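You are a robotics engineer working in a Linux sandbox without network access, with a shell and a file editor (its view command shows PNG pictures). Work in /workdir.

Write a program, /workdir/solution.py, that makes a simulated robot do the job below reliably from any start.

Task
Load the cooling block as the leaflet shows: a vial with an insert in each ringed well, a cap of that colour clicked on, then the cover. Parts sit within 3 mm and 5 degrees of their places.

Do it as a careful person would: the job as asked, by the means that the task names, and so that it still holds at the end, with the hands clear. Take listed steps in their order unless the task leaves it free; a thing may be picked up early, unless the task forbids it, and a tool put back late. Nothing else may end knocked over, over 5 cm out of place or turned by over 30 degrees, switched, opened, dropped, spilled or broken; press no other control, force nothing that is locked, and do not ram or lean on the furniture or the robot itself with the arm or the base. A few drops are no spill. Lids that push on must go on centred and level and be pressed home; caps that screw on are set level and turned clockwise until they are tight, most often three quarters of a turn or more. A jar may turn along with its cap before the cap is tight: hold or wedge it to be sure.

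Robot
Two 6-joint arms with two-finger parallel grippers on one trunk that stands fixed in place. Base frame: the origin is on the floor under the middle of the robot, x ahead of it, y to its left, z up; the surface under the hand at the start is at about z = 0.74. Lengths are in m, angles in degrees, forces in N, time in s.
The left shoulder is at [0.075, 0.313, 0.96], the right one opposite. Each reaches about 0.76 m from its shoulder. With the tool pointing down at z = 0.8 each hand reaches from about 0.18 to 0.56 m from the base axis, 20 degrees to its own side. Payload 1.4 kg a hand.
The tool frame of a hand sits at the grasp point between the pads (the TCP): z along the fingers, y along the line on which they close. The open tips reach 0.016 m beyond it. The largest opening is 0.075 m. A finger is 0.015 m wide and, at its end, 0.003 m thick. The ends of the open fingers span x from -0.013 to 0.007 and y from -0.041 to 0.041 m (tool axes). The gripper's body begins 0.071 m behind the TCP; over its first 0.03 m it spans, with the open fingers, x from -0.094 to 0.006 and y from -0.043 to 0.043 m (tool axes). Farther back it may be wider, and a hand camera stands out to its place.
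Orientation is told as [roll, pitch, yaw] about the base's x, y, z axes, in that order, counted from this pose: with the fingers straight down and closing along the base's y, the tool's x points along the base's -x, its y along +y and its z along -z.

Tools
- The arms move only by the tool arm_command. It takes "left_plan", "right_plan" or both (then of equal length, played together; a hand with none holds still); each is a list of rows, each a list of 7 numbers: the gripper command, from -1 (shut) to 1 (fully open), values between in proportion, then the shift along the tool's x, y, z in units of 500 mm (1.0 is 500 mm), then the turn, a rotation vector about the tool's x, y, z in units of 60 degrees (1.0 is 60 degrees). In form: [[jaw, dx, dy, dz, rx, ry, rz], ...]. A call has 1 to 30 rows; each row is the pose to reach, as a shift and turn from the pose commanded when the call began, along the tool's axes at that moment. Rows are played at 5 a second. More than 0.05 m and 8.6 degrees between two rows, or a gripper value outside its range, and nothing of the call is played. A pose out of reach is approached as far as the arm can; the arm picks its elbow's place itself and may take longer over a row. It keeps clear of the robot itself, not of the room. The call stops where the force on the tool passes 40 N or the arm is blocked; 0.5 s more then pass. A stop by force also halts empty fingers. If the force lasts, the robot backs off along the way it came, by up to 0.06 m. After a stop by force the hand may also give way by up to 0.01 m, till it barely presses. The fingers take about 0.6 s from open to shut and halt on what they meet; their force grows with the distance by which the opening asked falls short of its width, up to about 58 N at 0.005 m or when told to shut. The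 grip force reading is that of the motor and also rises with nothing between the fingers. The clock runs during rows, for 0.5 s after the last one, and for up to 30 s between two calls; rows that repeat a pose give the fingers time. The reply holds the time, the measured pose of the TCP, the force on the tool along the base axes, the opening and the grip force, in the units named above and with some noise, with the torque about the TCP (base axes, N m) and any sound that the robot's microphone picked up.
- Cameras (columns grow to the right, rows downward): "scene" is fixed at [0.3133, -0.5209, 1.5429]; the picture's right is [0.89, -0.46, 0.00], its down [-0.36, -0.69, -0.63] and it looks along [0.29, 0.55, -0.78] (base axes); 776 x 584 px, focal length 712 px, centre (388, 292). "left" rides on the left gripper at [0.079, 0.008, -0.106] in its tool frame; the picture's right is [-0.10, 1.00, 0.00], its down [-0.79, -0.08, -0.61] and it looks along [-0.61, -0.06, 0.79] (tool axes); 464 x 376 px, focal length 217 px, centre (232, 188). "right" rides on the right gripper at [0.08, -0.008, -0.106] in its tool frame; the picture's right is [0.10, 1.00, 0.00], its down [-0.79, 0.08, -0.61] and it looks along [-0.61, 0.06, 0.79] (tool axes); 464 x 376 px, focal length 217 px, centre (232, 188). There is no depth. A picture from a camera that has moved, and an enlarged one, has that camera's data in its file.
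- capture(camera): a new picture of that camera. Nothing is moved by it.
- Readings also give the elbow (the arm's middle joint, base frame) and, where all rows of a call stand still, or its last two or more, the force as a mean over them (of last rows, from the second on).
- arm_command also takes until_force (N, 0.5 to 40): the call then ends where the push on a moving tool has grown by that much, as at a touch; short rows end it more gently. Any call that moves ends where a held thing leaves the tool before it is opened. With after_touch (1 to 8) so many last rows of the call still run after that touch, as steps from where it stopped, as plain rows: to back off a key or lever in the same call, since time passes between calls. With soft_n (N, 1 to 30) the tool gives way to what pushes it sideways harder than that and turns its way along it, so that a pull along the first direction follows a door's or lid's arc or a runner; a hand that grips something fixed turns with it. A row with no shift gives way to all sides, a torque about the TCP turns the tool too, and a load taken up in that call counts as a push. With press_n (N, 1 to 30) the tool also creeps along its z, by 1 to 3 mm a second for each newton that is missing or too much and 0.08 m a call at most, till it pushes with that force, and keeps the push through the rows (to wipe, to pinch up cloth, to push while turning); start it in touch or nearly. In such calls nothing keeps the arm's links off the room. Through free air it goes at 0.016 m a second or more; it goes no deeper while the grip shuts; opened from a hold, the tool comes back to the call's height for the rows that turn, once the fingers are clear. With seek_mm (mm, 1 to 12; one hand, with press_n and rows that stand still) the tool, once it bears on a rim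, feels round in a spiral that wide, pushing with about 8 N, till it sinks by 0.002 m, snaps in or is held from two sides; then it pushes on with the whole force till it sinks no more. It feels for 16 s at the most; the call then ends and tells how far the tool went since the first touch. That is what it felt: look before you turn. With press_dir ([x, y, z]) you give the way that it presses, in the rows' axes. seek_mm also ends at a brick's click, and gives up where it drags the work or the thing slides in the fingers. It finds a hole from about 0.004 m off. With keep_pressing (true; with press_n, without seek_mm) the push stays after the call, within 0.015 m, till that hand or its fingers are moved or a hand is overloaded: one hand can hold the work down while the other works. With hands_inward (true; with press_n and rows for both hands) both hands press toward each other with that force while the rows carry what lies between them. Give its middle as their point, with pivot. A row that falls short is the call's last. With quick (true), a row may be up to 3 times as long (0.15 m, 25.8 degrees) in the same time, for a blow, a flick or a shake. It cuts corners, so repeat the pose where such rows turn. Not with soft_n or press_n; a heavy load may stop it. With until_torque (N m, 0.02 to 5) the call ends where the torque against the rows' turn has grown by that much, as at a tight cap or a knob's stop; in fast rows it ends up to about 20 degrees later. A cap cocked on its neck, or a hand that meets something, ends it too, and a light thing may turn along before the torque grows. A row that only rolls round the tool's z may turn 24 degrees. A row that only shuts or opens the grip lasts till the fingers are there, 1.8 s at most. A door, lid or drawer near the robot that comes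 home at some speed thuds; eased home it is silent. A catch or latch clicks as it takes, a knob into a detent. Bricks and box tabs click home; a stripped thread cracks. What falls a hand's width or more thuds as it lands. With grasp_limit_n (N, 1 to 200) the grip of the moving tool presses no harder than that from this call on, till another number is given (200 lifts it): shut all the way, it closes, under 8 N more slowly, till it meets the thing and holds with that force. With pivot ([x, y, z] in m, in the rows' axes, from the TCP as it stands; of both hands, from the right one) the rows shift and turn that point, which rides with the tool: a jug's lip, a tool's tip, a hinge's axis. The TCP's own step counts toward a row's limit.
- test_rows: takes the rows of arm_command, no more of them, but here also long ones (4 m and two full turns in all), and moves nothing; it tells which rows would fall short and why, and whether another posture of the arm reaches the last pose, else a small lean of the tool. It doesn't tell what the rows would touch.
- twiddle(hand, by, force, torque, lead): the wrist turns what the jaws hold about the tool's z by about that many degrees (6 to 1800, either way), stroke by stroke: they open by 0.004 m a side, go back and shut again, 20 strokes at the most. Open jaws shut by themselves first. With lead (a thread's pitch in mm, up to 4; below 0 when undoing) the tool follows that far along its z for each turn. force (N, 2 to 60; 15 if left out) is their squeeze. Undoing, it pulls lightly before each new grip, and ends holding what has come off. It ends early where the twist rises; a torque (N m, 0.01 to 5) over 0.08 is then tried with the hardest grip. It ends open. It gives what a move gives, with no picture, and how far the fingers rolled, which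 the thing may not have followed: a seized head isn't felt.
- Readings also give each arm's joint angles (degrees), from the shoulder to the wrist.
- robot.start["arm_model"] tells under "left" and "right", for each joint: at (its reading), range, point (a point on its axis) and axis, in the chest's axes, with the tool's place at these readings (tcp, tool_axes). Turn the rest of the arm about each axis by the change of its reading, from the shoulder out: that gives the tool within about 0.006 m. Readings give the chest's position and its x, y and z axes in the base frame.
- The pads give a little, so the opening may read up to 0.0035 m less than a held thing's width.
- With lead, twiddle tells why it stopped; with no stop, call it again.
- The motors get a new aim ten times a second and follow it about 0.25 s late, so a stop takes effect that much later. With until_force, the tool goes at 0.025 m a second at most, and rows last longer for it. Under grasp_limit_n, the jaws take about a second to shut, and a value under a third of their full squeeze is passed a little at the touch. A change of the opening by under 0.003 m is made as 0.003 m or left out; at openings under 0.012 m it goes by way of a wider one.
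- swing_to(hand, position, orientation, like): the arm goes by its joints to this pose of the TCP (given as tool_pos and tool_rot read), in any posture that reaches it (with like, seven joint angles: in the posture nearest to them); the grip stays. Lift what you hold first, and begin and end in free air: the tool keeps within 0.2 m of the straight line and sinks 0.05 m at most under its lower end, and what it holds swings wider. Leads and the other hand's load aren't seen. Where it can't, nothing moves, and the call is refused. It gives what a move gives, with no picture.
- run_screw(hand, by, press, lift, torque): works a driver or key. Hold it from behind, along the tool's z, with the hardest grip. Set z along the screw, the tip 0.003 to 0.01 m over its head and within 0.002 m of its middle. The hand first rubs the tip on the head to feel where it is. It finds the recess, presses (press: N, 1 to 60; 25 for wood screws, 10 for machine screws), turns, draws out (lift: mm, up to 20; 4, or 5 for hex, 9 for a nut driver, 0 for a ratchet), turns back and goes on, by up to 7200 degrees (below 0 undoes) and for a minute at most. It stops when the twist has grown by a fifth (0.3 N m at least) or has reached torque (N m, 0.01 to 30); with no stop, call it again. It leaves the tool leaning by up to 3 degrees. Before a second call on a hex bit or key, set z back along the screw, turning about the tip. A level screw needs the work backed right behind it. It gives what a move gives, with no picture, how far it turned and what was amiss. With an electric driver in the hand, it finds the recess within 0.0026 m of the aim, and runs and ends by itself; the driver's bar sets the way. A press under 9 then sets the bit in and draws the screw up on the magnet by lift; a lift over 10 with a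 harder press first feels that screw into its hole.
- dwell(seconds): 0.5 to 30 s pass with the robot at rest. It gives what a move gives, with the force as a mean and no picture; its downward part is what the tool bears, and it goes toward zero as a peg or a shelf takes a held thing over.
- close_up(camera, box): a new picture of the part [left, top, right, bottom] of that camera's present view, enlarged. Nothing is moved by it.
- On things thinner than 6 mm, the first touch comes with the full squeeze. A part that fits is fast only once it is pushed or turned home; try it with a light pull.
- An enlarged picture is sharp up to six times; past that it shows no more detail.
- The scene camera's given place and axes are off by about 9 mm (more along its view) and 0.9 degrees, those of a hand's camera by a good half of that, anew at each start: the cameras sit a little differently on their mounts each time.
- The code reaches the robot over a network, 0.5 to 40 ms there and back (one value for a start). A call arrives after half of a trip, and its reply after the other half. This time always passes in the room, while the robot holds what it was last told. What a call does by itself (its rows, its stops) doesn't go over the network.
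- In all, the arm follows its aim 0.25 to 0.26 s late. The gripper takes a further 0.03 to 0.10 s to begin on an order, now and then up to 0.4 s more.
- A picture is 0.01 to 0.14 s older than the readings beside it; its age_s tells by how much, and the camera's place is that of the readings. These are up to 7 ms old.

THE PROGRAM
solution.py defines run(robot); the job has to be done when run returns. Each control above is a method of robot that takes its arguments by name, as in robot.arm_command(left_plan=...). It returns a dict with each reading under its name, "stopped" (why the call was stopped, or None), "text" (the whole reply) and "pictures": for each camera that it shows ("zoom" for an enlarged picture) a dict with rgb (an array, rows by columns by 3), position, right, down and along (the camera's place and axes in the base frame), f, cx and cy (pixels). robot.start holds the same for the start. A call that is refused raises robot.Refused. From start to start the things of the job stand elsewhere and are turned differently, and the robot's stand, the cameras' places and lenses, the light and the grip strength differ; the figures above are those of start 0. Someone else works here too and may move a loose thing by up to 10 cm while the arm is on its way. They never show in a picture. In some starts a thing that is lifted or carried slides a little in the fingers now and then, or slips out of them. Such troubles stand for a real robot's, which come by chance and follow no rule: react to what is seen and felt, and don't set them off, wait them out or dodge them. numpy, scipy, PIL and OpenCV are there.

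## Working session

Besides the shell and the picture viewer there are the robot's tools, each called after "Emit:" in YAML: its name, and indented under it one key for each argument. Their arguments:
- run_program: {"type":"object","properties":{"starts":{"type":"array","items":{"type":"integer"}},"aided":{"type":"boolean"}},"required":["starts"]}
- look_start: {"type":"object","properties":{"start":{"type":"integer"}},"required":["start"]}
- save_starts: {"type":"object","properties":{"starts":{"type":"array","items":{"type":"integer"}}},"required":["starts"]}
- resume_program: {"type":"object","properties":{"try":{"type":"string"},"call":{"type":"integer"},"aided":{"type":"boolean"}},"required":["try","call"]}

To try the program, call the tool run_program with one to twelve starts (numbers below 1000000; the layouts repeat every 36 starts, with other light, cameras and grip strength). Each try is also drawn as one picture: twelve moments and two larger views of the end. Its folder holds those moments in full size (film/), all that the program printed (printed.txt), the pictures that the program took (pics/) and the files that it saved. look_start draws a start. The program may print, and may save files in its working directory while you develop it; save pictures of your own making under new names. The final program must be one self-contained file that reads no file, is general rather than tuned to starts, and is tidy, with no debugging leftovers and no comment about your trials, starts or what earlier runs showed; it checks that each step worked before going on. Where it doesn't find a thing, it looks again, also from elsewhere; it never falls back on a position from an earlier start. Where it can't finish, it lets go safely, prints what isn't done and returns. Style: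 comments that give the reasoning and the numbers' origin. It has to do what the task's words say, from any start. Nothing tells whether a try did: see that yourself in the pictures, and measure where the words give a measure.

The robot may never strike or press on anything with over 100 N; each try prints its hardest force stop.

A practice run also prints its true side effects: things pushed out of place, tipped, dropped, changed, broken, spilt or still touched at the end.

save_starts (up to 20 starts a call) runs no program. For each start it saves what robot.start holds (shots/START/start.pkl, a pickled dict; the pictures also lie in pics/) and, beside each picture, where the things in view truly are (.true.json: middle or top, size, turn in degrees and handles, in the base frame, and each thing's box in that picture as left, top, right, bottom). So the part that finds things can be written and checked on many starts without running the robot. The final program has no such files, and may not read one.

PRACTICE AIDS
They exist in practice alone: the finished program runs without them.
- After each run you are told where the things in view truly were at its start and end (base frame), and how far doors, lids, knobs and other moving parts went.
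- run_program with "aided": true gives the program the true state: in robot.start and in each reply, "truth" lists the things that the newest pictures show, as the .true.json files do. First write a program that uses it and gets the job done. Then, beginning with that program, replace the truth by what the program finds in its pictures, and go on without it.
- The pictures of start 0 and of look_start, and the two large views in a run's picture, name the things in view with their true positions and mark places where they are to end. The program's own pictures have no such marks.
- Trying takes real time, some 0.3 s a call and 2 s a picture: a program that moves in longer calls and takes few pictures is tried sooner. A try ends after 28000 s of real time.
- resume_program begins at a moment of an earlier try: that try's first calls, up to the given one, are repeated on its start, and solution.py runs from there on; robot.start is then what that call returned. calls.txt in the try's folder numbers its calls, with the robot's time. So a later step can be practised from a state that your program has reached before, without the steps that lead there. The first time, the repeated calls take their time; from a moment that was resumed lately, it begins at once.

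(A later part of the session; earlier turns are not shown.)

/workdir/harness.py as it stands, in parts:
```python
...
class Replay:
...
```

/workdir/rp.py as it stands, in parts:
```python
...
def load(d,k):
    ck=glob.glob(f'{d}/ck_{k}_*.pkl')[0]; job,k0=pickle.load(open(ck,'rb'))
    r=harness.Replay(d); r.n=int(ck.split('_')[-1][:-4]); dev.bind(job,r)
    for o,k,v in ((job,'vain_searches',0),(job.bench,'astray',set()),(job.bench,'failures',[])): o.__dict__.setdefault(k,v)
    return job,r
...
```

```bash
cd /workdir && cat src/j_lookout.py; cat dev.py; cat solution_fake.py solution_dev.py
```

```text
# ---------------------------------------------------------------- finding things

# Middles of the patches that are searched, from the block: ahead, and towards the side where the thing is laid out.
# Each search covers 0.3 m square.
SEARCH_PLACES = ((0, 0.2), (-0.07, 0.13), (-0.07, 0.28), (0.03, 0.02), (0.04, 0.3), (-0.2, 0.14), (-0.18, -0.08),
                 (-0.2, 0.36), (0, -0.17))


class Lookout:
    """The two hands as cameras, and what they have found."""

    def __init__(self, robot):
        self.robot = robot
        self.left, self.right = Arm(robot, "left"), Arm(robot, "right")
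        self.bench = Bench()
        self.loaded = {}  # for each colour, the parts that are in its well, from the bottom up
        self.watcher = None  # the arm that is parked to watch the block
        self.vain_searches = 0

    def log(self, *a):
        pass

    def other(self, arm):
        return self.right if arm is self.left else self.left

    def beside_block(self, x, y):
        return flat(self.bench.block[:3, 3]) + [x, y, TABLE_Z]

    # -- placing the cameras

    def visit(self, arm, point, swing, lean):
        """Swings the TCP to a point, turned by swing from the arm's own direction and leaning as the reach needs."""
        for more in (0, 5, 10, 15, 20):
            T = pose(leaning(bearing(point - arm.shoulder) + swing * DEG, (lean + more) * DEG), point)
            if arm.joints_for(T) is not None:
                self.make_room(arm, T)
                try:
                    self.leave_for(arm, T)
                    return True
                except self.robot.Refused:
                    break
        return False

    def leave_for(self, arm, T):
        if arm is self.watcher:
            self.watcher = None
        arm.rise()
        arm.swing(T)

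    def park(self, arm):
        """High up before its own shoulder, out of the way."""
        self.leave_for(arm, pose(leaning(0, 15 * DEG), [0.36, 1.1 * arm.shoulder[1], 0.96]))

    def make_room(self, arm, T):
        """Parks the other arm if this one would come near it at T; the wrists' motors stand far out."""
        other = self.other(arm).tool
        hands = np.linalg.norm(apply(T, OPEN_HAND)[:, None] - apply(other, OPEN_HAND), axis=2).min()
        if hands < 0.08 or norm(wrist_of(T) - wrist_of(other)) < 0.29:
            self.park(self.other(arm))

    def watch(self, arm):
        """Parks a hand low beside the block, where it sees the wells from another side than the working hand."""
        if self.watcher is not arm:
            side = np.sign(arm.shoulder[1])
            for azimuth in -side * np.array([35, 50, 65, 80]) * DEG:  # farther round if the block stands near the trunk
                T = pose(leaning(azimuth, 33 * DEG), self.beside_block(0, 0) - 0.192 * heading(azimuth - side * 2 * DEG) + 0.106 * UP)
                if arm.joints_for(T, bend=15 * DEG) is not None:
                    break
            self.make_room(arm, T)
            self.leave_for(arm, T)
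            arm.set_jaws(FULL_OPENING)  # clears its camera's view
            self.sight(arm)
            self.watcher = arm

    def views_of(self, arm, middle, half):
        """Pictures of a place from three sides."""
        ahead = heading(bearing(middle - arm.shoulder))
        views = []
        for side in (0, -1, 1):
            point = middle + 0.17 * UP - 0.02 * ahead + side * 0.06 * np.cross(UP, ahead)
            if self.visit(arm, point, -25 * side, 3) or self.visit(arm, point - 0.06 * ahead, -20 * side, 10):
                views.append(self.look(arm, middle, half))
        return views

    def look(self, arm, point, half):
        """A close-up in which what either hand covers is marked as hidden."""
        view = arm.look(point, half)
        self.other(arm).hide_hand(view, self.other(arm).tool)
        return view

    # -- the block and the arms' errors

    def spot_block(self, arm, about):
        """Looks down from high up till the block's wells and its three rings show.

        Gives its pose and rings, and the view with the camera's pose as that block shows it.
        """
        side = np.sign(arm.shoulder[1])
        for x, y in ((-0.07, 0.12), (-0.09, 0.0), (-0.05, 0.22), (-0.15, 0.05)):
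            point = np.array([about[0] + x, about[1] + side * y, 0.95])
            for across in (-0.12, 0.0, -0.24) if self.visit(arm, point, 5 * side, 5) else ():
                middle = np.array([point[0] + 0.08, point[1] + side * across, BLOCK_TOP_Z])
                view = self.look(arm, middle, 0.16)
                found = find_block(view, middle, 0.16)
                if found:
                    block, spots, wells = found
                    arm.trust(view, camera_from_spots(view, spots, wells, block))
                    view = self.look(arm, block[:3, 3], 0.09)
                    camera = register(view, block, slack=6 * MM)
                    if camera is not None:
                        view.camera = camera
                        rings = ring_colours(view, block)
                        if len(set(rings.values())) == 3:
                            return block, rings, view
                    arm.bias = np.eye(4)
        raise Trouble("the block with its three rings wasn't found")

    def sight(self, arm):
        """One sighting of the block for the arm's error model; tells whether there was one."""
        block, rings = self.bench.block, self.bench.rings
        for half in (0.09, 0.13) if arm.sightings else (0.13, 0.1, 0.17):
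            view = self.look(arm, block[:3, 3], half)
            found = find_block(view, block[:3, 3], 0.16) if len(arm.sightings) < 4 else None
            if found:  # the model may still miss by more than a well's pitch
                view.camera = camera_from_spots(view, found[1], found[2] * np.sign(found[0][:3, 0] @ block[:3, 0]), block)
            view.camera = self.registered(view, 6 * MM)
            if view.camera is not None:
                arm.learn(view.q, view.camera)
                if len(arm.sightings) < 4:
                    arm.cast = arm.cast * colour_cast(view, block)
                return True
        self.log("no sighting", arm.side)
        return False

    def registered(self, view, slack):
        """The true pose of a view's camera as the block shows it; None if the block doesn't show where it should."""
        bench, first, hidden = self.bench, view.camera, view.hidden
        for part in bench.parts + [arm.held for arm in (self.left, self.right) if arm.held]:
            if part.kind is not COVER:
                view.hide(apply(part.T, part.hull()), 1.0 * MM)
        view.camera = camera = register(view, bench.block, bench.rings.values(), slack)
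        agree = camera is not None and rings_agree(view, bench.block, bench.rings)
        view.camera, view.hidden = first, hidden
        return camera if agree else None

    def find_fingers(self, arm):
        """Finds where the fingertips truly are before the camera; tells whether they showed."""
        view = arm.look(apply(arm.tool, np.array([0, 0, 8 * MM])), 0.052)
        view.camera, view.hidden[:] = arm.mount, 0
        freedom = motions(np.eye(3), [5 * MM] * 3, [0, 0, 0.4 * DEG])
        fit = fit_outline(Fingers(arm.width), np.eye(4), [view], freedom, np.zeros(3), 11 * MM)
        self.log("fingers", arm.side, fit.share, difference(fit.T, np.eye(4)) * 1000)
        if fit.share > 0.7:
            arm.seat = inverse(fit.T) @ arm.mount
        return fit.share > 0.7

    def calibrate(self, arm, stances):
        """Shows the arm the block from several stances, coming lower as its errors become known."""
        fingers = False
        for offset, swing, lean in stances:
            point = self.bench.block[:3, 3] + offset
            point[2] = max(point[2], 0.93 - 0.04 * len(arm.sightings))
            if self.visit(arm, point, swing, lean):
                self.sight(arm)
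                fingers = fingers or (lean > 20 and self.find_fingers(arm))  # leaning, they show against the leaflet
        if len(arm.sightings) < 3 or not fingers:
            raise Trouble(f"the {arm.side} hand's true place couldn't be measured")

    def get_bearings(self):
        """Finds the block, and measures both arms against it."""
        bench = self.bench
        for arm in (self.right, self.left):
            arm.sightings, arm.errors = [], 0 * arm.errors
        self.park(self.right)
        bench.block, bench.rings, view = self.spot_block(self.left, (0.51, 0.0))  # the middle of what both arms reach
        self.left.learn(view.q, view.camera)
        self.calibrate(self.left, [((-0.05, 0.06, 0.12), 0, 20), ((-0.03, 0, 0.08), -15, 32), ((-0.03, 0.03, 0.08), 25, 28),
                                   ((-0.18, 0.12, 0.08), 0, 20), ((0, 0.22, 0.08), -45, 25), ((-0.05, 0.2, 0.16), -25, 5)])
        bench.block = self.left.rebase() @ bench.block
        bench.wall_x = bench.block[0, 3] + 0.095
        self.log("block", bench.block[:3, 3] * 1000, bearing(bench.block[:3, 0]) / DEG, len(self.left.sightings))
        self.calibrate(self.right, [((-0.1, -0.1, 0.18), 0, 10), ((-0.08, -0.07, 0.13), 0, 25), ((-0.05, -0.17, 0.14), 25, 10),
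                                    ((-0.03, 0, 0.1), -15, 34), ((-0.08, -0.05, 0.1), 20, 30)])

    def follow_block(self, arm):
        """Makes sure of the block's place; if it has been moved, what stands in it has gone with it."""
        bench = self.bench
        self.watch(arm)
        if self.registered(self.look(arm, bench.block[:3, 3], 0.09), 3 * MM) is not None:
            return
        block, rings, view = self.spot_block(arm, bench.block[:3, 3])
        block = arm.camera_at(view.q)[0] @ inverse(view.camera) @ block
        turned = 0 if rings == bench.rings else np.pi  # its frame may have come out the other way round
        block = pose(turn(UP * (bearing(block[:3, 0]) + turned)), flat(block[:3, 3]) + BLOCK_TOP_Z * UP)
        self.log("block moved", difference(block, bench.block) * 1000)
        for part in sum(self.loaded.values(), []):
            part.T = block @ inverse(bench.block) @ part.T
        bench.block, arm.bias = block, np.eye(4)

    def look_both(self, arm, point, half):
        """Close-ups of a point over the block from both hands, each placed by the wells that it shows."""
        views, placed = [], 0
        for camera_arm in (arm, self.other(arm)):
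            view = self.look(camera_arm, point, half)
            camera = self.registered(view, 3 * MM)
            if camera is None:
                camera = self.registered(view, 7 * MM)
            if camera is not None:
                camera_arm.trust(view, camera)
                placed += 1
            else:
                self.log("no registration", camera_arm.side)
            views.append(view)
        if not placed:
            raise Trouble("the block isn't where it was")
        return views

    # -- the loose things

    def loose(self, kind):
        return [part for part in self.bench.parts if part.kind is kind and part not in sum(self.loaded.values(), [])]

    def anchor(self, arm, view, point):
        """Places a view of a point on or beside the block or the board by that; tells whether it showed."""
        board = self.bench.board
        if self.bench.block_prisms()[0].beside(point) < 15 * MM:
            camera = self.registered(view, 5 * MM)
            if camera is not None:
                arm.trust(view, camera)
            return camera is not None
        if not board or board.prisms()[0].beside(point) > 30 * MM:
            return False
        freedom = motions(np.eye(3), [3 * MM, 3 * MM, 1.5 * MM], [0.3 * DEG, 0.3 * DEG, 1.2 * DEG])
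        fit = fit_outline(board, board.T, [view], freedom, board.T[:3, 3], 9 * MM)
        self.log("board", fit.share, fit.visible, difference(fit.T, board.T) * 1000)
        if fit.share < 0.5 or fit.agree.sum() < 40:
            return False
        arm.trust(view, board.T @ inverse(fit.T) @ view.camera)
        return True

    def forget_board(self):
        """Strikes out the board and all that was noted on it."""
        bench = self.bench
        if bench.board:
            plate, bench.board = bench.board.prisms()[0], None
            bench.parts = [part for part in bench.parts if part.kind is COVER or plate.beside(part.middle) > 0]

    def survey(self, middle):
        """Looks for the missing small parts round middle. If the board is there, all on and near it is noted anew."""
        bench, half = self.bench, 0.15
        views = self.views_of(self.left, middle, half + 0.02)
        if not views:
            return
        board = find_board(views, middle, half + 0.01)
        if board:
            self.forget_board()
            bench.board = board
        if not bench.board:  # without its rails, nothing on it could be told or reached safely
            return
        board_nearer = board and norm(board.T[:3, 3] - middle) < norm(bench.block[:3, 3] - middle)
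        for view in views:
            view.by_block = camera = self.registered(view, 5 * MM)
            if board and (board_nearer or camera is None):
                by_board, share = seen_from(board, view)
                camera = by_board if share > 0.5 else camera
            view.camera = view.camera if camera is None else camera
        for kind, count in STOCK.items():
            for part in self.loose(kind):
                if board and np.abs(part.middle - middle)[:2].max() < half - 0.02:
                    bench.parts.remove(part)
            missing = count - sum(part.kind is kind for part in bench.parts)
            if missing > 0:
                bench.parts += Search(bench, kind, views, middle).find(middle, half, missing, propped=kind in bench.astray)
        self.log("survey", middle, bool(board), [(p.kind.name, round(p.axis[2], 2), p.middle.round(3).tolist())
                                                 for kind in STOCK for p in self.loose(kind)])

    def survey_for_cover(self, middle):
        views = self.views_of(self.right, middle + 0.04 * UP, 0.19)
        for view in views if COVER in self.bench.astray else ():
            camera = self.registered(view, 5 * MM)
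            view.camera = view.camera if camera is None else camera
        cover = find_cover(views, middle, 0.17, self.bench) if views else None
        self.bench.parts += [cover] if cover else []
        self.log("cover", middle, cover and (cover.T[:3, 3] * 1000, bearing(cover.T[:3, 0]) / DEG, np.arccos(cover.axis[2]) / DEG))

    def find(self, kind, last_seen=None):
        """The loose parts of a kind. If there is none, the table is searched from the likeliest place outwards."""
        bench = self.bench
        # The small parts are laid out to the block's left and the cover to its right; either may have been moved.
        side, survey = (-1, self.survey_for_cover) if kind is COVER else (1, self.survey)
        aside = 0.03 * heading(2.4 * self.vain_searches) * (self.vain_searches > 0)  # a repeated search looks from elsewhere
        places = [self.beside_block(x, side * y) + aside for x, y in SEARCH_PLACES]
        for middle in places:
            if kind is not COVER and not bench.board:
                survey(middle)
        if last_seen is not None:
            survey(flat(last_seen) + TABLE_Z * UP)
        for middle in places:
            if not self.loose(kind):
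                survey(middle)
        if not self.loose(kind):
            self.vain_searches += 1
            bench.failures = []  # those places get another chance, as nothing else is left
            raise Trouble(f"no {kind.name} was found")
        return self.loose(kind)
"""dev wrapper: logging, overlays, checkpoints"""
import traceback,time,os,re,pickle,copyreg,builtins
import numpy as np,cv2
import core,harness,viz
np.set_printoptions(precision=2,suppress=True,linewidth=200)
KINDS={k.name:k for k in [*core.STOCK,core.COVER,core.KNOB]}
def kind(n): return KINDS[n]
copyreg.pickle(core.Kind,lambda k:(kind,(k.name,)))
def fmt(a):
    if isinstance(a,(float,np.floating)): return f'{a:.3g}' if abs(a)<1 else f'{a:.1f}'
    return re.sub(r'np.float\d+\(([-\d.e]+)\)',lambda m:f'{float(m.group(1)):.3g}',str(a))
def hook(robot,out='.'):
    f=open(out+'/log.txt','w')
    def log(self,*a): print(f'[{getattr(robot,"n",0)}]',*map(fmt,a),file=f,flush=True)
    core.Lookout.log=log
    if not hasattr(core,'_fo'): core._fo=core.fit_outline; core._cf=core.Cover.fit
    os.makedirs(out+'/fits',exist_ok=True); cnt=[0]
    def show(shape,fit,views):
        ims=[viz.draw(v,[(shape.outline(fit.T,v)[0],(0,255,255))],1.5) for v in views]; cnt[0]+=1
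        cv2.imwrite(f'{out}/fits/{getattr(robot,"n",0):04d}_{cnt[0]:03d}.jpg',np.hstack(ims)[...,::-1],[cv2.IMWRITE_JPEG_QUALITY,80])
    def fit_outline(shape,T,views,*a,**k):
        fit=core._fo(shape,T,views,*a,**k)
        if len(views)<=2 and not isinstance(shape,(core.Board,core.Cover)): show(shape,fit,views)
        return fit
    def cfit(self,views,*a,**k):
        fit=core._cf(self,views,*a,**k); show(self,fit,views); return fit
    core.fit_outline=fit_outline; core.Cover.fit=cfit
    return f
def bind(job,r):
    job.robot=job.left.robot=job.right.robot=r
def dump(job,r,k):
    bind(job,None); pickle.dump((job,k),open(f'ck_{k}_{r.n}.pkl','wb')); bind(job,r)
def run(robot,ck=None,steps=None,then=None):
    r=harness.Logged(robot); f=hook(r); data=record(r); t0=time.time(); job=None
    try:
        if ck:
            job,k0=pickle.load(open(ck,'rb')); bind(job,r); r.n=int(ck.split('_')[-1][:-4])
        else:
            job=core.Job(r); job.prepare(); k0=0
        if then: then(job,r)
        for k,step in enumerate(job.steps()):
            if k<k0 or (steps is not None and k not in steps): continue
            dump(job,r,k); job.log('#### step',k,step[0],round(time.time()-t0)); job.complete(*step)
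        if steps is None: print('missing',job.inspect())
        print('done',r.n,round(time.time()-t0))
    except Exception: print(traceback.format_exc()[-500:]); traceback.print_exc(file=f)
    finally:
        try:
            if job: job.finish()
        except Exception: print(traceback.format_exc()[-300:])
        r.save(); f.close(); pickle.dump(data,open('fits.pkl','wb'))

# ---- a data set of fits, for tuning offline
import copy
def record(robot):
    data=[]; depth=[0]
    if not hasattr(core,'_orig'): core._orig={(c,n):c.__dict__[n] for c,n in ((core.Part,'fit'),(core.Part,'fit_held'),(core.Cover,'fit_held'),(core.View,'__init__'))}
    def init(self,*a): core._orig[core.View,'__init__'](self,*a); self.call=(robot.n,a[2] if len(a)>2 else 1.0)
    core.View.__init__=init
    def wrap(cls,name,f):
        def g(self,views,*a,**k):
            import sys
            who=sys._getframe(1).f_code.co_name
            before=copy.copy(self); before.bench=copy.copy(self.bench); before.bench.parts=[]; before.bench.board=copy.copy(self.bench.board)
            vs=[(v.call,v.camera.copy(),np.packbits(v.hidden>0)) for v in views]
            depth[0]+=1
            try: fit=f(self,views,*a,**k)
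            finally: depth[0]-=1
            if not depth[0] and who in ('look_at','measure','confirm'): data.append(dict(n=robot.n,who=who,name=name,part=before,views=vs,a=a,k=k,fit=fit))
            return fit
        setattr(cls,name,g)
    for (c,n),f in core._orig.items():
        if c is not core.View: wrap(c,n,f)
    wrap(core.Cover,'fit',core.Cover.fit)
    return data
def views_of(replay,item):
    vs=[]
    for call,cam,hid in item['views']:
        call,cast=call if isinstance(call,tuple) else (call,1.0)
        v=core.View(replay.reply(call-1)['pictures']['zoom'],cam,cast); v.hidden=np.unpackbits(hid)[:v.hidden.size].reshape(v.hidden.shape); vs.append(v)
    return vs

# ---- faked troubles
def fake_run(robot,plans):
    """plans: list of dicts step -> fake; chosen by a counter file so that a batch tries them all"""
    import zlib
    key=zlib.crc32(robot.start['pictures']['left']['rgb'].tobytes())
    for k in range(1000):
        try: os.close(os.open(f'/workdir/v/fake_{k}',os.O_CREAT|os.O_EXCL)); break
        except FileExistsError: pass
    plan=plans[k%len(plans)]; print('fakes',k,plan)
    complete,travel=core.Job.complete,core.Arm.travel; state=dict(k=-1,drop=None)
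    def comp(self,name,kind,colour=None):
        state['k']+=1; what=plan.get(state['k']); b=self.bench
        if what:
            self.log('FAKE',what)
            if what[0]=='drop': state['drop']=what[1]
            else:
                x=np.array([what[1],what[2],0,0,0,what[3]*core.DEG])
                if what[0]=='board':
                    plate=b.board.prisms()[0]; c=b.board.T[:3,3].copy()
                    for p in b.parts:
                        if plate.beside(p.middle)<0: p.T=core.nudged(p.T,x,c)
                    b.board.T=core.nudged(b.board.T,x,c)
                elif what[0]=='block':
                    c=b.block[:3,3].copy()
                    for p in sum(self.loaded.values(),[]): p.T=core.nudged(p.T,x,c)
                    b.block=core.nudged(b.block,x,c)
                else:
                    for p in self.loose(kind): p.T=core.nudged(p.T,x)
        return complete(self,name,kind,colour)
    def trav(self,T):
        if self.held and state['drop'] is not None:
            share,state['drop']=state['drop'],None
            travel(self,core.nudged(self.tool,core.difference(T,self.tool)*share))
            o=self.opening; self.set_jaws(o+0.012); self.set_jaws(o)
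            self.aim,self.aim_known=self.read,False
            raise core.Trouble('FAKE: the held thing left the tool')
        travel(self,T)
    core.Job.complete,core.Arm.travel=comp,trav
    try: run(robot)
    finally: core.Job.complete,core.Arm.travel=complete,travel
import sys; sys.path.insert(0,'/workdir')
import dev,numpy as np
def plans(seed):
    g=np.random.default_rng(seed); out=[]
    for k in range(12):
        steps=[g.integers(0,3),g.integers(3,6),g.integers(6,9),9]
        out.append({int(s):('drop',round(float(g.uniform(0,1)**.7),2)) for s in steps})
    return out
def run(robot): dev.fake_run(robot,plans(1))
import sys; sys.path.insert(0,'/workdir')
from dev import run
```

```bash
cd /workdir && cat runs/033_start249/printed.txt; grep -n "TROUBLE\|FAKE\|####\|survey\|== pick\|block moved\|set down" runs/033_start249/log.txt | cut -c1-260 | head -90
```

```text
fakes 4 {1: ('drop', 0.97), 4: ('drop', 0.8), 6: ('drop', 0.65), 9: ('drop', 0.41)}
the vial in the green well: FAKE: the held thing left the tool
the vial in the green well: it doesn't show in the hand as it should
the vial in the green well: it isn't where it was
the vial in the green well: the fingers met something on the way down
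the vial in the red well: there is no way to take it
the vial in the red well: it isn't where it was
the insert in the green well: FAKE: the held thing left the tool
the insert in the green well: it doesn't show in the hand as it should
the insert in the red well: the jaws didn't close on it
the insert in the red well: it isn't where it was
the insert in the red well: there is no way to take it
the insert in the red well: there is no way to take it
the insert in the red well: there is no way to take it
the insert in the red well: there is no way to take it
the insert in the red well: there is no way to take it
the insert in the red well: it isn't where it was
Traceback (most recent call last):
  File "/workdir/dev.py", line 43, in run
    dump(job,r,k); job.log('#### step',k,step[0],round(time.time()-t0)); job.complete(*step)
                                                                         ~~~~~~~~~~~~^^^^^^^
  File "/workdir/dev.py", line 111, in comp
    return complete(self,name,kind,colour)
  File "/workdir/core.py", line 2291, in complete
    raise Trouble(f"{attempt + 1} attempts failed")
core.Trouble: 8 attempts failed

5:[56] #### step 0 the vial in the yellow well 26
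6:[65] survey [0.53 0.19 0.74] True [('vial', 1, [0.579, 0.138, 0.77]), ('vial', 1, [0.577, 0.227, 0.77]), ('vial', 1, [0.578, 0.183, 0.771]), ('insert', 1, [0.533, 0.226, 0.769]), ('insert', 1, [0.535, 0.137, 0.77]), ('insert', 1, [0.534, 0.181, 0.769]), ('re
7:[65] == pick vial az -17.4 lean 28.0 0.0247 [ 1.  0. 13.] gap 14.0 cost 0.0393
35:[106] #### step 1 the vial in the green well 68
36:[106] FAKE ('drop', 0.97)
37:[106] == pick vial az -12.8 lean 28.0 0.0247 [ 1.  0. 13.] gap 15.3 cost 0.0602
46:[125] TROUBLE the vial in the green well FAKE: the held thing left the tool
49:[146] survey [ 0.51 -0.04  0.74] False [('vial', 1, [0.577, 0.227, 0.77]), ('vial', -0.04, [0.5, -0.059, 0.773]), ('insert', 1, [0.533, 0.226, 0.769]), ('insert', 1, [0.535, 0.137, 0.77]), ('insert', 1, [0.534, 0.181, 0.769]), ('red cap', 1, [0.496, 0.135, 
50:[146] == pick vial az -8.0 lean 36.0 0.0247 [ 1.  0. 13.] gap 12.7 cost 0.727
101:[207] TROUBLE the vial in the green well it doesn't show in the hand as it should
102:[209] set down [333.76 109.41 778.99] az -34.8 lean 40.2 [-0. -0.  1.]
104:[231] survey [0.34 0.1  0.74] False [('vial', -0.04, [0.5, -0.059, 0.773]), ('vial', 0, [0.324, 0.109, 0.743]), ('insert', 1, [0.533, 0.226, 0.769]), ('insert', 1, [0.535, 0.137, 0.77]), ('insert', 1, [0.534, 0.181, 0.769]), ('red cap', 1, [0.496, 0.135, 0
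105:[231] == pick vial az -92.8 lean 35.0 0.0247 [ 1.  0. 13.] gap 4.8 cost 1.5
108:[234] == pick vial az -97.5 lean 35.0 0.0247 [ 1.  0. 13.] gap 11.3 cost 1.6
114:[247] set down [326.63  67.93 777.5 ] az 18.0 lean -38.9 [0. 0. 1.]
116:[263] survey [0.32 0.06 0.74] False [('vial', 0, [0.324, 0.109, 0.743]), ('vial', -0.67, [0.502, 0.04, 0.77]), ('insert', 1, [0.533, 0.226, 0.769]), ('insert', 1, [0.535, 0.137, 0.77]), ('insert', 1, [0.534, 0.181, 0.769]), ('red cap', 1, [0.496, 0.135, 0.
117:[263] == pick vial az -19.5 lean 20.0 0.0247 [ 1.  0. 13.] gap 8.5 cost 0.85
120:[266] TROUBLE the vial in the green well it isn't where it was
123:[289] survey [0.5  0.04 0.74] False [('vial', 0, [0.324, 0.109, 0.743]), ('insert', 1, [0.533, 0.226, 0.769]), ('insert', 1, [0.535, 0.137, 0.77]), ('insert', 1, [0.534, 0.181, 0.769]), ('red cap', 1, [0.496, 0.135, 0.753]), ('yellow cap', 1, [0.488, 0.237
124:[289] == pick vial az -27.0 lean 0 0.0247 [-4.  0. 14.] gap 3.3 cost 4.7
130:[299] set down [343.53 111.96 763.38] az -119.7 lean 0.547 [0.5  0.87 0.  ]
132:[318] survey [0.34 0.11 0.74] False [('insert', 1, [0.533, 0.226, 0.769]), ('insert', 1, [0.535, 0.137, 0.77]), ('insert', 1, [0.534, 0.181, 0.769]), ('red cap', 1, [0.496, 0.135, 0.753]), ('yellow cap', 1, [0.488, 0.237, 0.753]), ('green cap', 1, [0.483, 
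133:[327] survey [0.53 0.19 0.74] True [('insert', 1, [0.535, 0.137, 0.769]), ('insert', 1, [0.533, 0.226, 0.769]), ('insert', 1, [0.534, 0.181, 0.769]), ('red cap', 1, [0.495, 0.136, 0.753]), ('yellow cap', 1, [0.488, 0.237, 0.753]), ('green cap', 1, [0.483, 
134:[336] survey [0.46 0.12 0.74] True [('vial', 0, [0.319, 0.072, 0.747]), ('insert', 1, [0.536, 0.136, 0.769]), ('insert', 1, [0.534, 0.226, 0.769]), ('insert', 1, [0.535, 0.181, 0.769]), ('red cap', 1, [0.497, 0.135, 0.752]), ('yellow cap', 1, [0.489, 0.237
135:[336] == pick vial az 16.7 lean -35.0 0.0247 [-4.  0. 14.] gap 12.2 cost 7.2
139:[342] TROUBLE the vial in the green well the fingers met something on the way down
142:[361] survey [0.31 0.07 0.74] False [('vial', 0.17, [0.34, 0.105, 0.744]), ('vial', 0.69, [0.504, 0.04, 0.763]), ('insert', 1, [0.536, 0.136, 0.769]), ('insert', 1, [0.534, 0.226, 0.769]), ('insert', 1, [0.535, 0.181, 0.769]), ('red cap', 1, [0.497, 0.135,
143:[361] == pick vial az 62.0 lean -35.0 0.0247 [-4.  0. 14.] gap 6.7 cost 7.9
161:[391] #### step 2 the vial in the red well 385
162:[391] == pick vial az -49.2 lean 28.0 0.0247 [ 1.  0. 13.] gap 8.4 cost 3.3
165:[395] TROUBLE the vial in the red well there is no way to take it
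168:[412] survey [0.5  0.03 0.74] False [('insert', 1, [0.536, 0.136, 0.769]), ('insert', 1, [0.534, 0.226, 0.769]), ('insert', 1, [0.535, 0.181, 0.769]), ('red cap', 1, [0.497, 0.135, 0.752]), ('yellow cap', 1, [0.489, 0.237, 0.753]), ('green cap', 1, [0.484,
169:[421] survey [0.53 0.19 0.74] True [('insert', 1, [0.534, 0.136, 0.77]), ('insert', 1, [0.533, 0.225, 0.769]), ('insert', 1, [0.534, 0.18, 0.769]), ('red cap', 1, [0.495, 0.135, 0.753]), ('yellow cap', 1, [0.488, 0.236, 0.753]), ('green cap', 1, [0.483, 0.
170:[430] survey [0.46 0.12 0.74] True [('vial', -0.79, [0.499, 0.038, 0.763]), ('insert', 1, [0.536, 0.136, 0.769]), ('insert', 1, [0.534, 0.225, 0.769]), ('insert', 1, [0.535, 0.181, 0.769]), ('red cap', 1, [0.497, 0.135, 0.752]), ('yellow cap', 1, [0.489, 0
171:[430] == pick vial az -78.1 lean 2.5 0.0247 [ 1.  0. 13.] gap 0.305 cost 12.7
174:[433] TROUBLE the vial in the red well it isn't where it was
177:[456] survey [0.5  0.04 0.74] False [('insert', 1, [0.536, 0.136, 0.769]), ('insert', 1, [0.534, 0.225, 0.769]), ('insert', 1, [0.535, 0.181, 0.769]), ('red cap', 1, [0.497, 0.135, 0.752]), ('yellow cap', 1, [0.489, 0.236, 0.753]), ('green cap', 1, [0.485,
178:[465] survey [0.53 0.19 0.74] True [('insert', 1, [0.534, 0.136, 0.77]), ('insert', 1, [0.532, 0.226, 0.769]), ('insert', 1, [0.533, 0.181, 0.769]), ('red cap', 1, [0.495, 0.135, 0.753]), ('yellow cap', 1, [0.487, 0.237, 0.753]), ('green cap', 1, [0.483, 0
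179:[474] survey [0.46 0.12 0.74] True [('vial', 0, [0.319, 0.072, 0.747]), ('insert', 1, [0.537, 0.136, 0.769]), ('insert', 1, [0.534, 0.226, 0.769]), ('insert', 1, [0.535, 0.181, 0.769]), ('red cap', 1, [0.497, 0.135, 0.752]), ('yellow cap', 1, [0.489, 0.237
180:[474] == pick vial az 17.3 lean -35.0 0.0247 [-4.  0. 14.] gap 13.2 cost 7.2
204:[513] #### step 3 the insert in the yellow well 482
205:[513] == pick insert az -19.0 lean 28.0 0.0179 [ 1.  0. 13.] gap 20.9 cost 0.000456
229:[544] #### step 4 the insert in the green well 503
230:[544] FAKE ('drop', 0.8)
231:[544] == pick insert az -14.0 lean 28.0 0.0179 [ 1.  0. 13.] gap 22.8 cost 0.00103
240:[560] TROUBLE the insert in the green well FAKE: the held thing left the tool
244:[567] TROUBLE the insert in the green well it doesn't show in the hand as it should
245:[568] set down [335.43 109.05 787.38] az -34.8 lean 26.8 [0.01 0.   1.  ]
247:[589] survey [0.34 0.11 0.74] False [('insert', 1, [0.534, 0.226, 0.769]), ('red cap', 1, [0.497, 0.135, 0.752]), ('yellow cap', 1, [0.489, 0.237, 0.752]), ('green cap', 1, [0.485, 0.178, 0.752])]
248:[589] == pick insert az -8.9 lean 28.0 0.0179 [ 1.  0. 13.] gap 32.1 cost 0.0149
284:[637] #### step 5 the insert in the red well 559
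285:[647] survey [0.53 0.19 0.74] True [('red cap', 1, [0.495, 0.135, 0.753]), ('yellow cap', 1, [0.488, 0.237, 0.753]), ('green cap', 1, [0.483, 0.178, 0.753])]
286:[658] survey [0.46 0.12 0.74] True [('red cap', 1, [0.497, 0.135, 0.752]), ('yellow cap', 1, [0.489, 0.236, 0.753]), ('green cap', 1, [0.485, 0.177, 0.752])]
287:[667] survey [0.46 0.27 0.74] True [('red cap', 1, [0.492, 0.135, 0.752]), ('yellow cap', 1, [0.485, 0.237, 0.753]), ('green cap', 1, [0.48, 0.178, 0.753])]
288:[676] survey [0.56 0.01 0.74] False [('insert', -0, [0.531, -0.013, 0.769]), ('red cap', 1, [0.492, 0.135, 0.752]), ('yellow cap', 1, [0.485, 0.237, 0.753]), ('green cap', 1, [0.48, 0.178, 0.753])]
289:[676] == pick insert az -47.3 lean 45.0 0.0139 [ 3.  0. 14.] gap 0.392 cost 10.6
295:[687] set down [351.94 126.6  754.78] az -120.0 lean 44.9 [0.5  0.87 0.  ]
297:[705] survey [0.34 0.11 0.74] False [('red cap', 1, [0.492, 0.135, 0.752]), ('yellow cap', 1, [0.485, 0.237, 0.753]), ('green cap', 1, [0.48, 0.178, 0.753])]
298:[714] survey [0.53 0.19 0.74] True [('red cap', 1, [0.495, 0.136, 0.753]), ('yellow cap', 1, [0.488, 0.237, 0.753]), ('green cap', 1, [0.483, 0.178, 0.753])]
299:[723] survey [0.46 0.12 0.74] True [('red cap', 1, [0.496, 0.134, 0.752]), ('yellow cap', 1, [0.489, 0.236, 0.753]), ('green cap', 1, [0.484, 0.177, 0.752])]
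300:[732] survey [0.46 0.27 0.74] True [('red cap', 1, [0.492, 0.135, 0.752]), ('yellow cap', 1, [0.485, 0.237, 0.753]), ('green cap', 1, [0.48, 0.178, 0.753])]
301:[741] survey [0.56 0.01 0.74] False [('insert', -0, [0.53, -0.012, 0.77]), ('red cap', 1, [0.492, 0.135, 0.752]), ('yellow cap', 1, [0.485, 0.237, 0.753]), ('green cap', 1, [0.48, 0.178, 0.753])]
302:[741] == pick insert az -30.1 lean 40.0 0.025 [ 3.  0. 14.] gap 1.5 cost 14.4
308:[751] TROUBLE the insert in the red well the jaws didn't close on it
310:[775] survey [ 0.52 -0.01  0.74] False [('red cap', 1, [0.492, 0.135, 0.752]), ('yellow cap', 1, [0.485, 0.237, 0.753]), ('green cap', 1, [0.48, 0.178, 0.753])]
311:[784] survey [0.53 0.19 0.74] True [('red cap', 1, [0.495, 0.135, 0.753]), ('yellow cap', 1, [0.488, 0.237, 0.753]), ('green cap', 1, [0.483, 0.178, 0.753])]
312:[793] survey [0.46 0.12 0.74] True [('insert', -1, [0.519, -0.002, 0.786]), ('red cap', 1, [0.497, 0.135, 0.752]), ('yellow cap', 1, [0.489, 0.237, 0.753]), ('green cap', 1, [0.485, 0.178, 0.752])]
313:[793] == pick insert az -33.3 lean 45.0 0.0179 [ 1.  0. 13.] gap 8.9 cost 1.6
316:[796] TROUBLE the insert in the red well it isn't where it was
318:[820] survey [ 0.52 -0.    0.74] False [('insert', 0.81, [0.525, -0.008, 0.765]), ('red cap', 1, [0.497, 0.135, 0.752]), ('yellow cap', 1, [0.489, 0.237, 0.753]), ('green cap', 1, [0.485, 0.178, 0.752])]
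319:[820] TROUBLE the insert in the red well there is no way to take it
321:[841] survey [ 0.52 -0.01  0.74] False [('insert', 0.78, [0.524, -0.007, 0.766]), ('red cap', 1, [0.497, 0.135, 0.752]), ('yellow cap', 1, [0.489, 0.237, 0.753]), ('green cap', 1, [0.485, 0.178, 0.752])]
322:[841] TROUBLE the insert in the red well there is no way to take it
324:[862] survey [ 0.52 -0.01  0.74] False [('insert', 0.78, [0.524, -0.007, 0.766]), ('red cap', 1, [0.497, 0.135, 0.752]), ('yellow cap', 1, [0.489, 0.237, 0.753]), ('green cap', 1, [0.485, 0.178, 0.752])]
325:[862] TROUBLE the insert in the red well there is no way to take it
327:[883] survey [ 0.52 -0.01  0.74] False [('insert', 0.8, [0.524, -0.008, 0.766]), ('red cap', 1, [0.497, 0.135, 0.752]), ('yellow cap', 1, [0.489, 0.237, 0.753]), ('green cap', 1, [0.485, 0.178, 0.752])]
328:[883] TROUBLE the insert in the red well there is no way to take it
330:[904] survey [ 0.52 -0.01  0.74] False [('insert', 0.79, [0.524, -0.008, 0.766]), ('red cap', 1, [0.497, 0.135, 0.752]), ('yellow cap', 1, [0.489, 0.237, 0.753]), ('green cap', 1, [0.485, 0.178, 0.752])]
331:[904] TROUBLE the insert in the red well there is no way to take it
333:[925] survey [ 0.52 -0.01  0.74] False [('red cap', 1, [0.497, 0.135, 0.752]), ('yellow cap', 1, [0.489, 0.237, 0.753]), ('green cap', 1, [0.485, 0.178, 0.752])]
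334:[934] survey [0.53 0.19 0.74] True [('red cap', 1, [0.495, 0.135, 0.753]), ('yellow cap', 1, [0.488, 0.237, 0.753]), ('green cap', 1, [0.483, 0.178, 0.753])]
335:[943] survey [0.46 0.12 0.74] True [('red cap', 1, [0.497, 0.135, 0.752]), ('yellow cap', 1, [0.489, 0.237, 0.753]), ('green cap', 1, [0.485, 0.178, 0.752])]
336:[952] survey [0.46 0.27 0.74] True [('red cap', 1, [0.492, 0.135, 0.752]), ('yellow cap', 1, [0.485, 0.236, 0.753]), ('green cap', 1, [0.48, 0.177, 0.752])]
337:[961] survey [0.56 0.01 0.74] False [('insert', -0.9, [0.539, -0.017, 0.774]), ('red cap', 1, [0.492, 0.135, 0.752]), ('yellow cap', 1, [0.485, 0.236, 0.753]), ('green cap', 1, [0.48, 0.177, 0.752])]
338:[961] == pick insert az 47.2 lean 43.8 0.0179 [ 1.  0. 13.] gap 0.639 cost 11.8
341:[964] TROUBLE the insert in the red well it isn't where it was
344:    dump(job,r,k); job.log('#### step',k,step[0],round(time.time()-t0)); job.complete(*step)
```

```bash
cd /workdir && ls runs | grep 173; grep -n "TROUBLE" runs/*start173/log.txt; cat harness.py; cat lg.py; sed -n 238,248p runs/033_start249/log.txt | cut -c1-200
```

```text
024_start173
277:[454] TROUBLE the cover it couldn't be taken the right way up
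309:[561] TROUBLE the cover the jaws didn't close on it
359:[714] TROUBLE the cover it couldn't be taken the right way up
409:[864] TROUBLE the cover it couldn't be taken the right way up
460:[1018] TROUBLE the cover it couldn't be taken the right way up
511:[1169] TROUBLE the cover it couldn't be taken the right way up
536:[1243] TROUBLE the cover the right arm was stopped: stopped in row 10 (right hand): the held thing left the tool; the commanded pose is now the measured one
586:[1401] TROUBLE the cover it couldn't be taken the right way up
"""dev only: logs calls, so that a try can be replayed offline"""
import pickle,time,zlib,cv2,numpy as np
def pack(r):
    if not isinstance(r,dict) or not r.get('pictures'): return r
    r=dict(r); r['pictures']={k:{**p,'rgb':None} for k,p in r['pictures'].items()}; return r
class Logged:
    def __init__(s,robot):
        s._r=robot; s.Refused=robot.Refused; s.start=robot.start; s.log=[]; s.n=0
    def __getattr__(s,name):
        def call(**kw):
            s.n+=1
            try: r=getattr(s._r,name)(**kw)
            except s.Refused as e:
                s.log.append((name,kw,('refused',str(e)))); raise
            s.log.append((name,kw,pack(r))); return r
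        return call
    def save(s,extra=None): pickle.dump((s.start,s.log,extra),open('calls.pkl','wb'))
class Refused(Exception): pass
class Replay:
    Refused=Refused
    def __init__(s,d):
        import glob
        s.d=d; s.start,s.log,s.extra=pickle.load(open(d+'/calls.pkl','rb')); s.n=0
        s.files=[f for f in sorted(glob.glob(d+'/pics/*.png'),key=lambda f:int(f.split('/')[-1].split('_')[0])) if not f.split('/')[-1].startswith('000_')]
        s.files=s.files[len(s.files)-sum(len(r.get('pictures') or {}) for _,_,r in s.log if isinstance(r,dict)):]
        k=0; s.index={}
        for i,(n,kw,r) in enumerate(s.log):
            if isinstance(r,dict) and r.get('pictures'): s.index[i]=s.files[k]; k+=1
    def reply(s,i):
        n,kw,r=s.log[i]
        if isinstance(r,tuple): raise Refused(r[1])
        if i in s.index:
            r=dict(r); r['pictures']={k:{**p,'rgb':cv2.imread(s.index[i])[...,::-1].copy()} for k,p in r['pictures'].items()}
        return r
    def __getattr__(s,name):
        def call(**kw):
            if s.n>=len(s.log) or s.log[s.n][0]!=name: raise EOFError(f'replay diverged at {s.n}: {name}')
            s.n+=1; return s.reply(s.n-1)
        return call
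import sys,re,glob
d=sorted(glob.glob(f'runs/*_start{sys.argv[1]}'))[-1] if sys.argv[1].isdigit() else sys.argv[1]
a,b=(int(sys.argv[2]),int(sys.argv[3])) if len(sys.argv)>3 else (0,10**9)
skip=sys.argv[4] if len(sys.argv)>4 else 'XXXX'
for l in open(d+'/log.txt'):
    m=re.match(r'\[(\d+)\]',l)
    if m and not a<=int(m.group(1))<=b: continue
    if re.search(skip,l): continue
    print(re.sub(r'\s+',' ',l).replace('[ ','[').replace(' ]',']')[:200])
[554] grip 6.5
[556] way in: az -33.0 lean 27.0
[560] TROUBLE the insert in the green well FAKE: the held thing left the tool
[561] way in: az -33.0 lean 27.0
[567] held [0.11 0.26] [65 84] [ -6.43   0.72  -0.21 -12.83   7.44   5.37]
[567] reversed 6
[567] TROUBLE the insert in the green well it doesn't show in the hand as it should
[568] set down [335.43 109.05 787.38] az -34.8 lean 26.8 [0.01 0.   1.  ]
[575] down [ -0.97  -0.21 -14.26  -0.97   1.96   1.16]
[589] survey [0.34 0.11 0.74] False [('insert', 1, [0.534, 0.226, 0.769]), ('red cap', 1, [0.497, 0.135, 0.752]), ('yellow cap', 1, [0.489, 0.237, 0.752]), ('green cap', 1, [0.485, 0.178, 0.752])]
[589] == pick insert az -8.9 lean 28.0 0.0179 [ 1.  0. 13.] gap 32.1 cost 0.0149
```

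```bash
cd /workdir && cat > t45.py <<'E'
import sys,pickle
from harness import Replay
r=Replay(sys.argv[1]); side=sys.argv[4] if len(sys.argv)>4 else 'left'
for i in range(int(sys.argv[2])-1,int(sys.argv[3])):
    n,kw,rep=r.log[i]
    if isinstance(rep,tuple): print(i+1,n,rep); continue
    plan=kw.get(side+'_plan')
    print(i+1,n,rep.get('clock'),'asked',plan and round((plan[-1][0]+1)*37.5,1),len(plan or []),'width',rep.get(side+'_width'),'F',rep.get(side+'_finger_force'),{k:v for k,v in kw.items() if 'plan' not in k and k not in('box','like','position','orientation')},rep.get('stopped'),rep.get('heard'))
E
python t45.py runs/033_start249 552 572; python t45.py runs/024_start173 1236 1248 right
```

```text
552 arm_command 811.1 asked 17.9 4 width 0.0175 F 0.0 {} None None
553 arm_command 812.5 asked 17.9 4 width 0.0175 F 0.1 {} None None
554 arm_command 814.8 asked 5.2 6 width 0.0065 F 40.1 {'grasp_limit_n': 20} None None
555 arm_command 817.5 asked 5.2 11 width 0.0065 F 40.4 {} None None
556 arm_command 819.9 asked 5.2 9 width 0.0065 F 39.7 {} None None
557 arm_command 822.4 asked 5.2 10 width 0.0065 F 39.9 {} None None
558 dwell 824.0 asked None 0 width 0.0065 F 40.8 {'seconds': 1.0} None None
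559 arm_command 825.3 asked 17.2 3 width 0.0175 F 0.0 {} None None
560 arm_command 827.0 asked 5.2 3 width 0.0068 F 0.0 {} None None
561 close_up None asked None 0 width None F None {'camera': 'right'} None None
562 swing_to 827.8 asked None 0 width 0.0068 F 0.0 {'hand': 'left'} None None
563 dwell 829.3 asked None 0 width 0.0068 F 0.1 {'seconds': 1.0} None None
564 arm_command 830.9 asked 5.2 5 width 0.0068 F 0.0 {} None None
565 dwell 832.4 asked None 0 width 0.0068 F 0.1 {'seconds': 1.0} None None
566 close_up None asked None 0 width None F None {'camera': 'left'} None None
567 close_up None asked None 0 width None F None {'camera': 'right'} None None
568 close_up None asked None 0 width None F None {'camera': 'right'} None None
569 arm_command 836.3 asked 5.2 14 width 0.0068 F 0.0 {} None None
570 dwell 837.9 asked None 0 width 0.0068 F 0.0 {'seconds': 1.0} None None
571 arm_command 840.8 asked 5.2 12 width 0.0068 F 0.0 {} None None
572 arm_command 842.9 asked 5.2 8 width 0.0068 F 0.0 {} None None
1236 arm_command 1894.5 asked 27.6 4 width 0.0281 F 0.0 {} None None
1237 arm_command 1896.2 asked 27.6 6 width 0.0281 F 0.2 {} None None
1238 arm_command 1897.6 asked 27.6 4 width 0.0281 F 0.0 {} None None
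1239 arm_command 1899.7 asked 13.1 6 width 0.0173 F 25.4 {'grasp_limit_n': 30} None None
1240 arm_command 1902.4 asked 13.1 11 width 0.0173 F 25.3 {} None None
1241 arm_command 1904.9 asked 13.1 10 width 0.0173 F 25.6 {} None None
1242 arm_command 1906.3 asked 13.1 4 width 0.0173 F 25.2 {} None None
1243 arm_command 1908.6 asked 13.1 12 width 0.0137 F 0.1 {} stopped in row 10 (right hand): the held thing left the tool; the commanded pose is now the measured one None
1244 arm_command 1909.7 asked 27.6 3 width 0.0277 F 0.1 {} None None
1245 arm_command 1912.0 asked 27.6 9 width 0.0277 F 0.0 {} None None
1246 close_up None asked None 0 width None F None {'camera': 'left'} None None
1247 swing_to 1913.6 asked None 0 width 0.0277 F 0.2 {'hand': 'right'} None None
1248 dwell 1914.6 asked None 0 width 0.0277 F 0.0 {'seconds': 0.5} None None
```

```bash
cd /workdir && cat > t46.py <<'E'
import sys,glob,pickle,collections,numpy as np
st=collections.defaultdict(list); free=[]
for d in sorted(glob.glob('runs/03[023]_start*')+glob.glob('runs/02[6-9]_start*')):
    try: start,log,_=pickle.load(open(d+'/calls.pkl','rb'))
    except Exception as e: continue
    held={'left':None,'right':None}
    for i,(n,kw,rep) in enumerate(log):
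        if isinstance(rep,tuple) or n!='arm_command': continue
        for side in held:
            plan=kw.get(side+'_plan')
            if not plan: continue
            asked=round((plan[-1][0]+1)*37.5,1)
            if 'grasp_limit_n' in kw: held[side]=asked
            elif held[side]!=asked: held[side]=None
            if held[side]: st[asked].append((rep[side+'_finger_force'],rep[side+'_width']*1000,d[5:],i+1))
            else: free.append(rep[side+'_finger_force'])
for a,v in sorted(st.items()):
    f=np.array([x[0] for x in v]); print(a,len(v),np.percentile(f,[0,1,5,50,95,100]).round(1),sorted(v)[:1], [x for x in sorted(v) if 1<x[0]<12][:6])
print(np.percentile(free,[50,99,99.9,100]))
E
python t46.py
```

```text
5.2 848 [ 0.   7.9  9.8 40.2 44.9 46.7] [(0.0, 6.1000000000000005, '033_start249', 687)] [(7.9, 7.0, '032_start234', 172), (7.9, 7.0, '032_start234', 179), (8.0, 7.0, '032_start234', 170), (8.0, 7.0, '032_start234', 176), (8.1, 7.0, '032_start233', 170), (8.1, 7.0, '032_start234', 171)]
10.2 1235 [15.  15.4 15.7 16.5 19.7 21.6] [(15.0, 13.700000000000001, '032_start237', 100)] []
11.1 1119 [ 0.1 20.1 20.9 28.5 32.4 34.1] [(0.1, 9.6, '032_start234', 312)] []
13.1 331 [ 0.  24.7 25.4 27.6 31.4 32.4] [(0.0, 13.2, '033_start244', 658)] []
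[0.1    0.2    0.3557 0.6   ]
```

```bash
cd /workdir && python t45.py runs/032_start234 296 322; python lg.py runs/032_start234 296 330; cat runs/032_start234/printed.txt
```

```text
296 close_up None asked None 0 width None F None {'camera': 'right'} None None
297 arm_command 387.6 asked 11.1 11 width 0.0143 F 24.8 {} None None
298 close_up None asked None 0 width None F None {'camera': 'left'} None None
299 close_up None asked None 0 width None F None {'camera': 'right'} None None
300 arm_command 389.9 asked 11.1 8 width 0.0143 F 24.6 {} None None
301 close_up None asked None 0 width None F None {'camera': 'left'} None None
302 close_up None asked None 0 width None F None {'camera': 'right'} None None
303 arm_command 391.6 asked 11.1 5 width 0.0143 F 24.3 {} None None
304 close_up None asked None 0 width None F None {'camera': 'left'} None None
305 close_up None asked None 0 width None F None {'camera': 'right'} None None
306 arm_command 393.9 asked 11.1 7 width 0.0143 F 24.6 {} None None
307 arm_command 396.6 asked 11.1 11 width 0.0143 F 24.8 {} None None
308 close_up None asked None 0 width None F None {'camera': 'left'} None None
309 close_up None asked None 0 width None F None {'camera': 'right'} None None
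310 arm_command 398.1 asked 11.1 4 width 0.0143 F 24.0 {} None None
311 arm_command 399.4 asked 11.1 4 width 0.0143 F 24.6 {} None None
312 arm_command 401.2 asked 11.1 4 width 0.0096 F 0.1 {} stopped in row 4 (left hand): the arm was blocked; the commanded pose is now the measured one snap
313 arm_command 402.6 asked 25.6 3 width 0.0255 F 0.2 {} None None
314 arm_command 404.9 asked 25.6 9 width 0.0255 F 0.0 {} None None
315 arm_command 406.8 asked 25.6 7 width 0.0255 F 0.0 {} None None
316 close_up None asked None 0 width None F None {'camera': 'right'} None None
317 swing_to 407.6 asked None 0 width 0.0255 F 0.0 {'hand': 'left'} None None
318 dwell 409.1 asked None 0 width 0.0255 F 0.1 {'seconds': 1.0} None None
319 arm_command 410.8 asked 25.6 5 width 0.0255 F 0.1 {} None None
320 dwell 412.3 asked None 0 width 0.0255 F 0.0 {'seconds': 1.0} None None
321 close_up None asked None 0 width None F None {'camera': 'left'} None None
322 close_up None asked None 0 width None F None {'camera': 'right'} None None
[296] held [0.91 0.84] [82 55] [0.06 -0.02 -0.03 4.36 3.37 -2.9] 
[296] vial [0.71 0.58] [94 118] [0. -0.07 0. -10.34 -9.06 0.] 
[296] error [0.7 0.04 2.8] turn [-0.34 0.47 0.] [-0.1 1.5 0.4] 
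[299] held [0.9 0.96] [83 55] [0.06 -0.02 -0.07 0.51 5.39 -0.17] 
[299] vial [0.71 0.58] [90 108] [0.03 -0.46 0. 17.57 26.84 0.] 
[299] error [2.09 0.78 0.35] turn [-0.42 -0.22 0.] [-0.7 0.2 2.1] 
[302] held [0.89 0.95] [82 57] [0.01 0.02 -0.04 4.72 1.4 -3.26] 
[302] vial [0.7 0.64] [96 128] [-0.28 0.04 0. 2.25 -0.35 -0.] 
[302] error [3.83 1.32 2.74] turn [-0.19 0.14 0.] [-1.2 2.5 -0.3] 
[305] held [0.83 0.8] [83 54] [0.01 -0.03 0.05 -1.1 2.32 0.86] 
[305] vial [0.66 0.66] [89 109] [0.29 0.2 0. 12.69 -14.86 -0.] 
[305] error [1.09 1.15 0.01] turn [0.13 -0.05 -0.] [2. -1.3 -0.5] 
[309] held [0.92 0.75] [83 53] [0.02 0.07 -0.02 -6.86 -3.64 4.7] 
[309] error [0.37 0.57 -6.15] turn [0.54 -0.62 -0.] [0.2 -1. 0.2] 
[309] in after 5 
[310] push 6 False [-1.7 1.1 6.] 
[311] push 12 False [-1.8 0.5 10.4] 
[312] TROUBLE the green cap the left arm was stopped: stopped in row 4 (left hand): the arm was blocked; the commanded pose is now the measured one 
[322] placed [0.96 0.95] [105 105] [-0.17 0.39 0.16 4.83 1.41 0.] 
[322] #### step 8 the red cap 293 
[322] == pick red cap az -27.9 lean 24.0 0.0256 [1. 0. 13.] gap 4.3 cost 0.496 
[325] board 0.829 [146] [-0.47 -1.21 1.04 3.07 -2.45 -2.49] 
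[325] look red cap True 0.924 [105] [0.37 0.22 -0.49 1.37 -2.18 -0.] 
[325] reversed -30 
[327] board 0.675 [117] [1.63 -1.98 -1.8 -0.77 -1.32 -1.29] 
[327] look red cap True 0.981 [105] [-1.65 0.61 0.66 -4.13 -1.56 -0.] 
[328] at grasp [0.46 0.77 -0.03 -2.12 0.82 -1.69] 
[329] grip 14.6 
the yellow cap: the left arm was stopped: stopped in row 4 (left hand): the arm was blocked; the commanded pose is now the measured one
the green cap: the left arm was stopped: stopped in row 4 (left hand): the arm was blocked; the commanded pose is now the measured one
done 387 363
```

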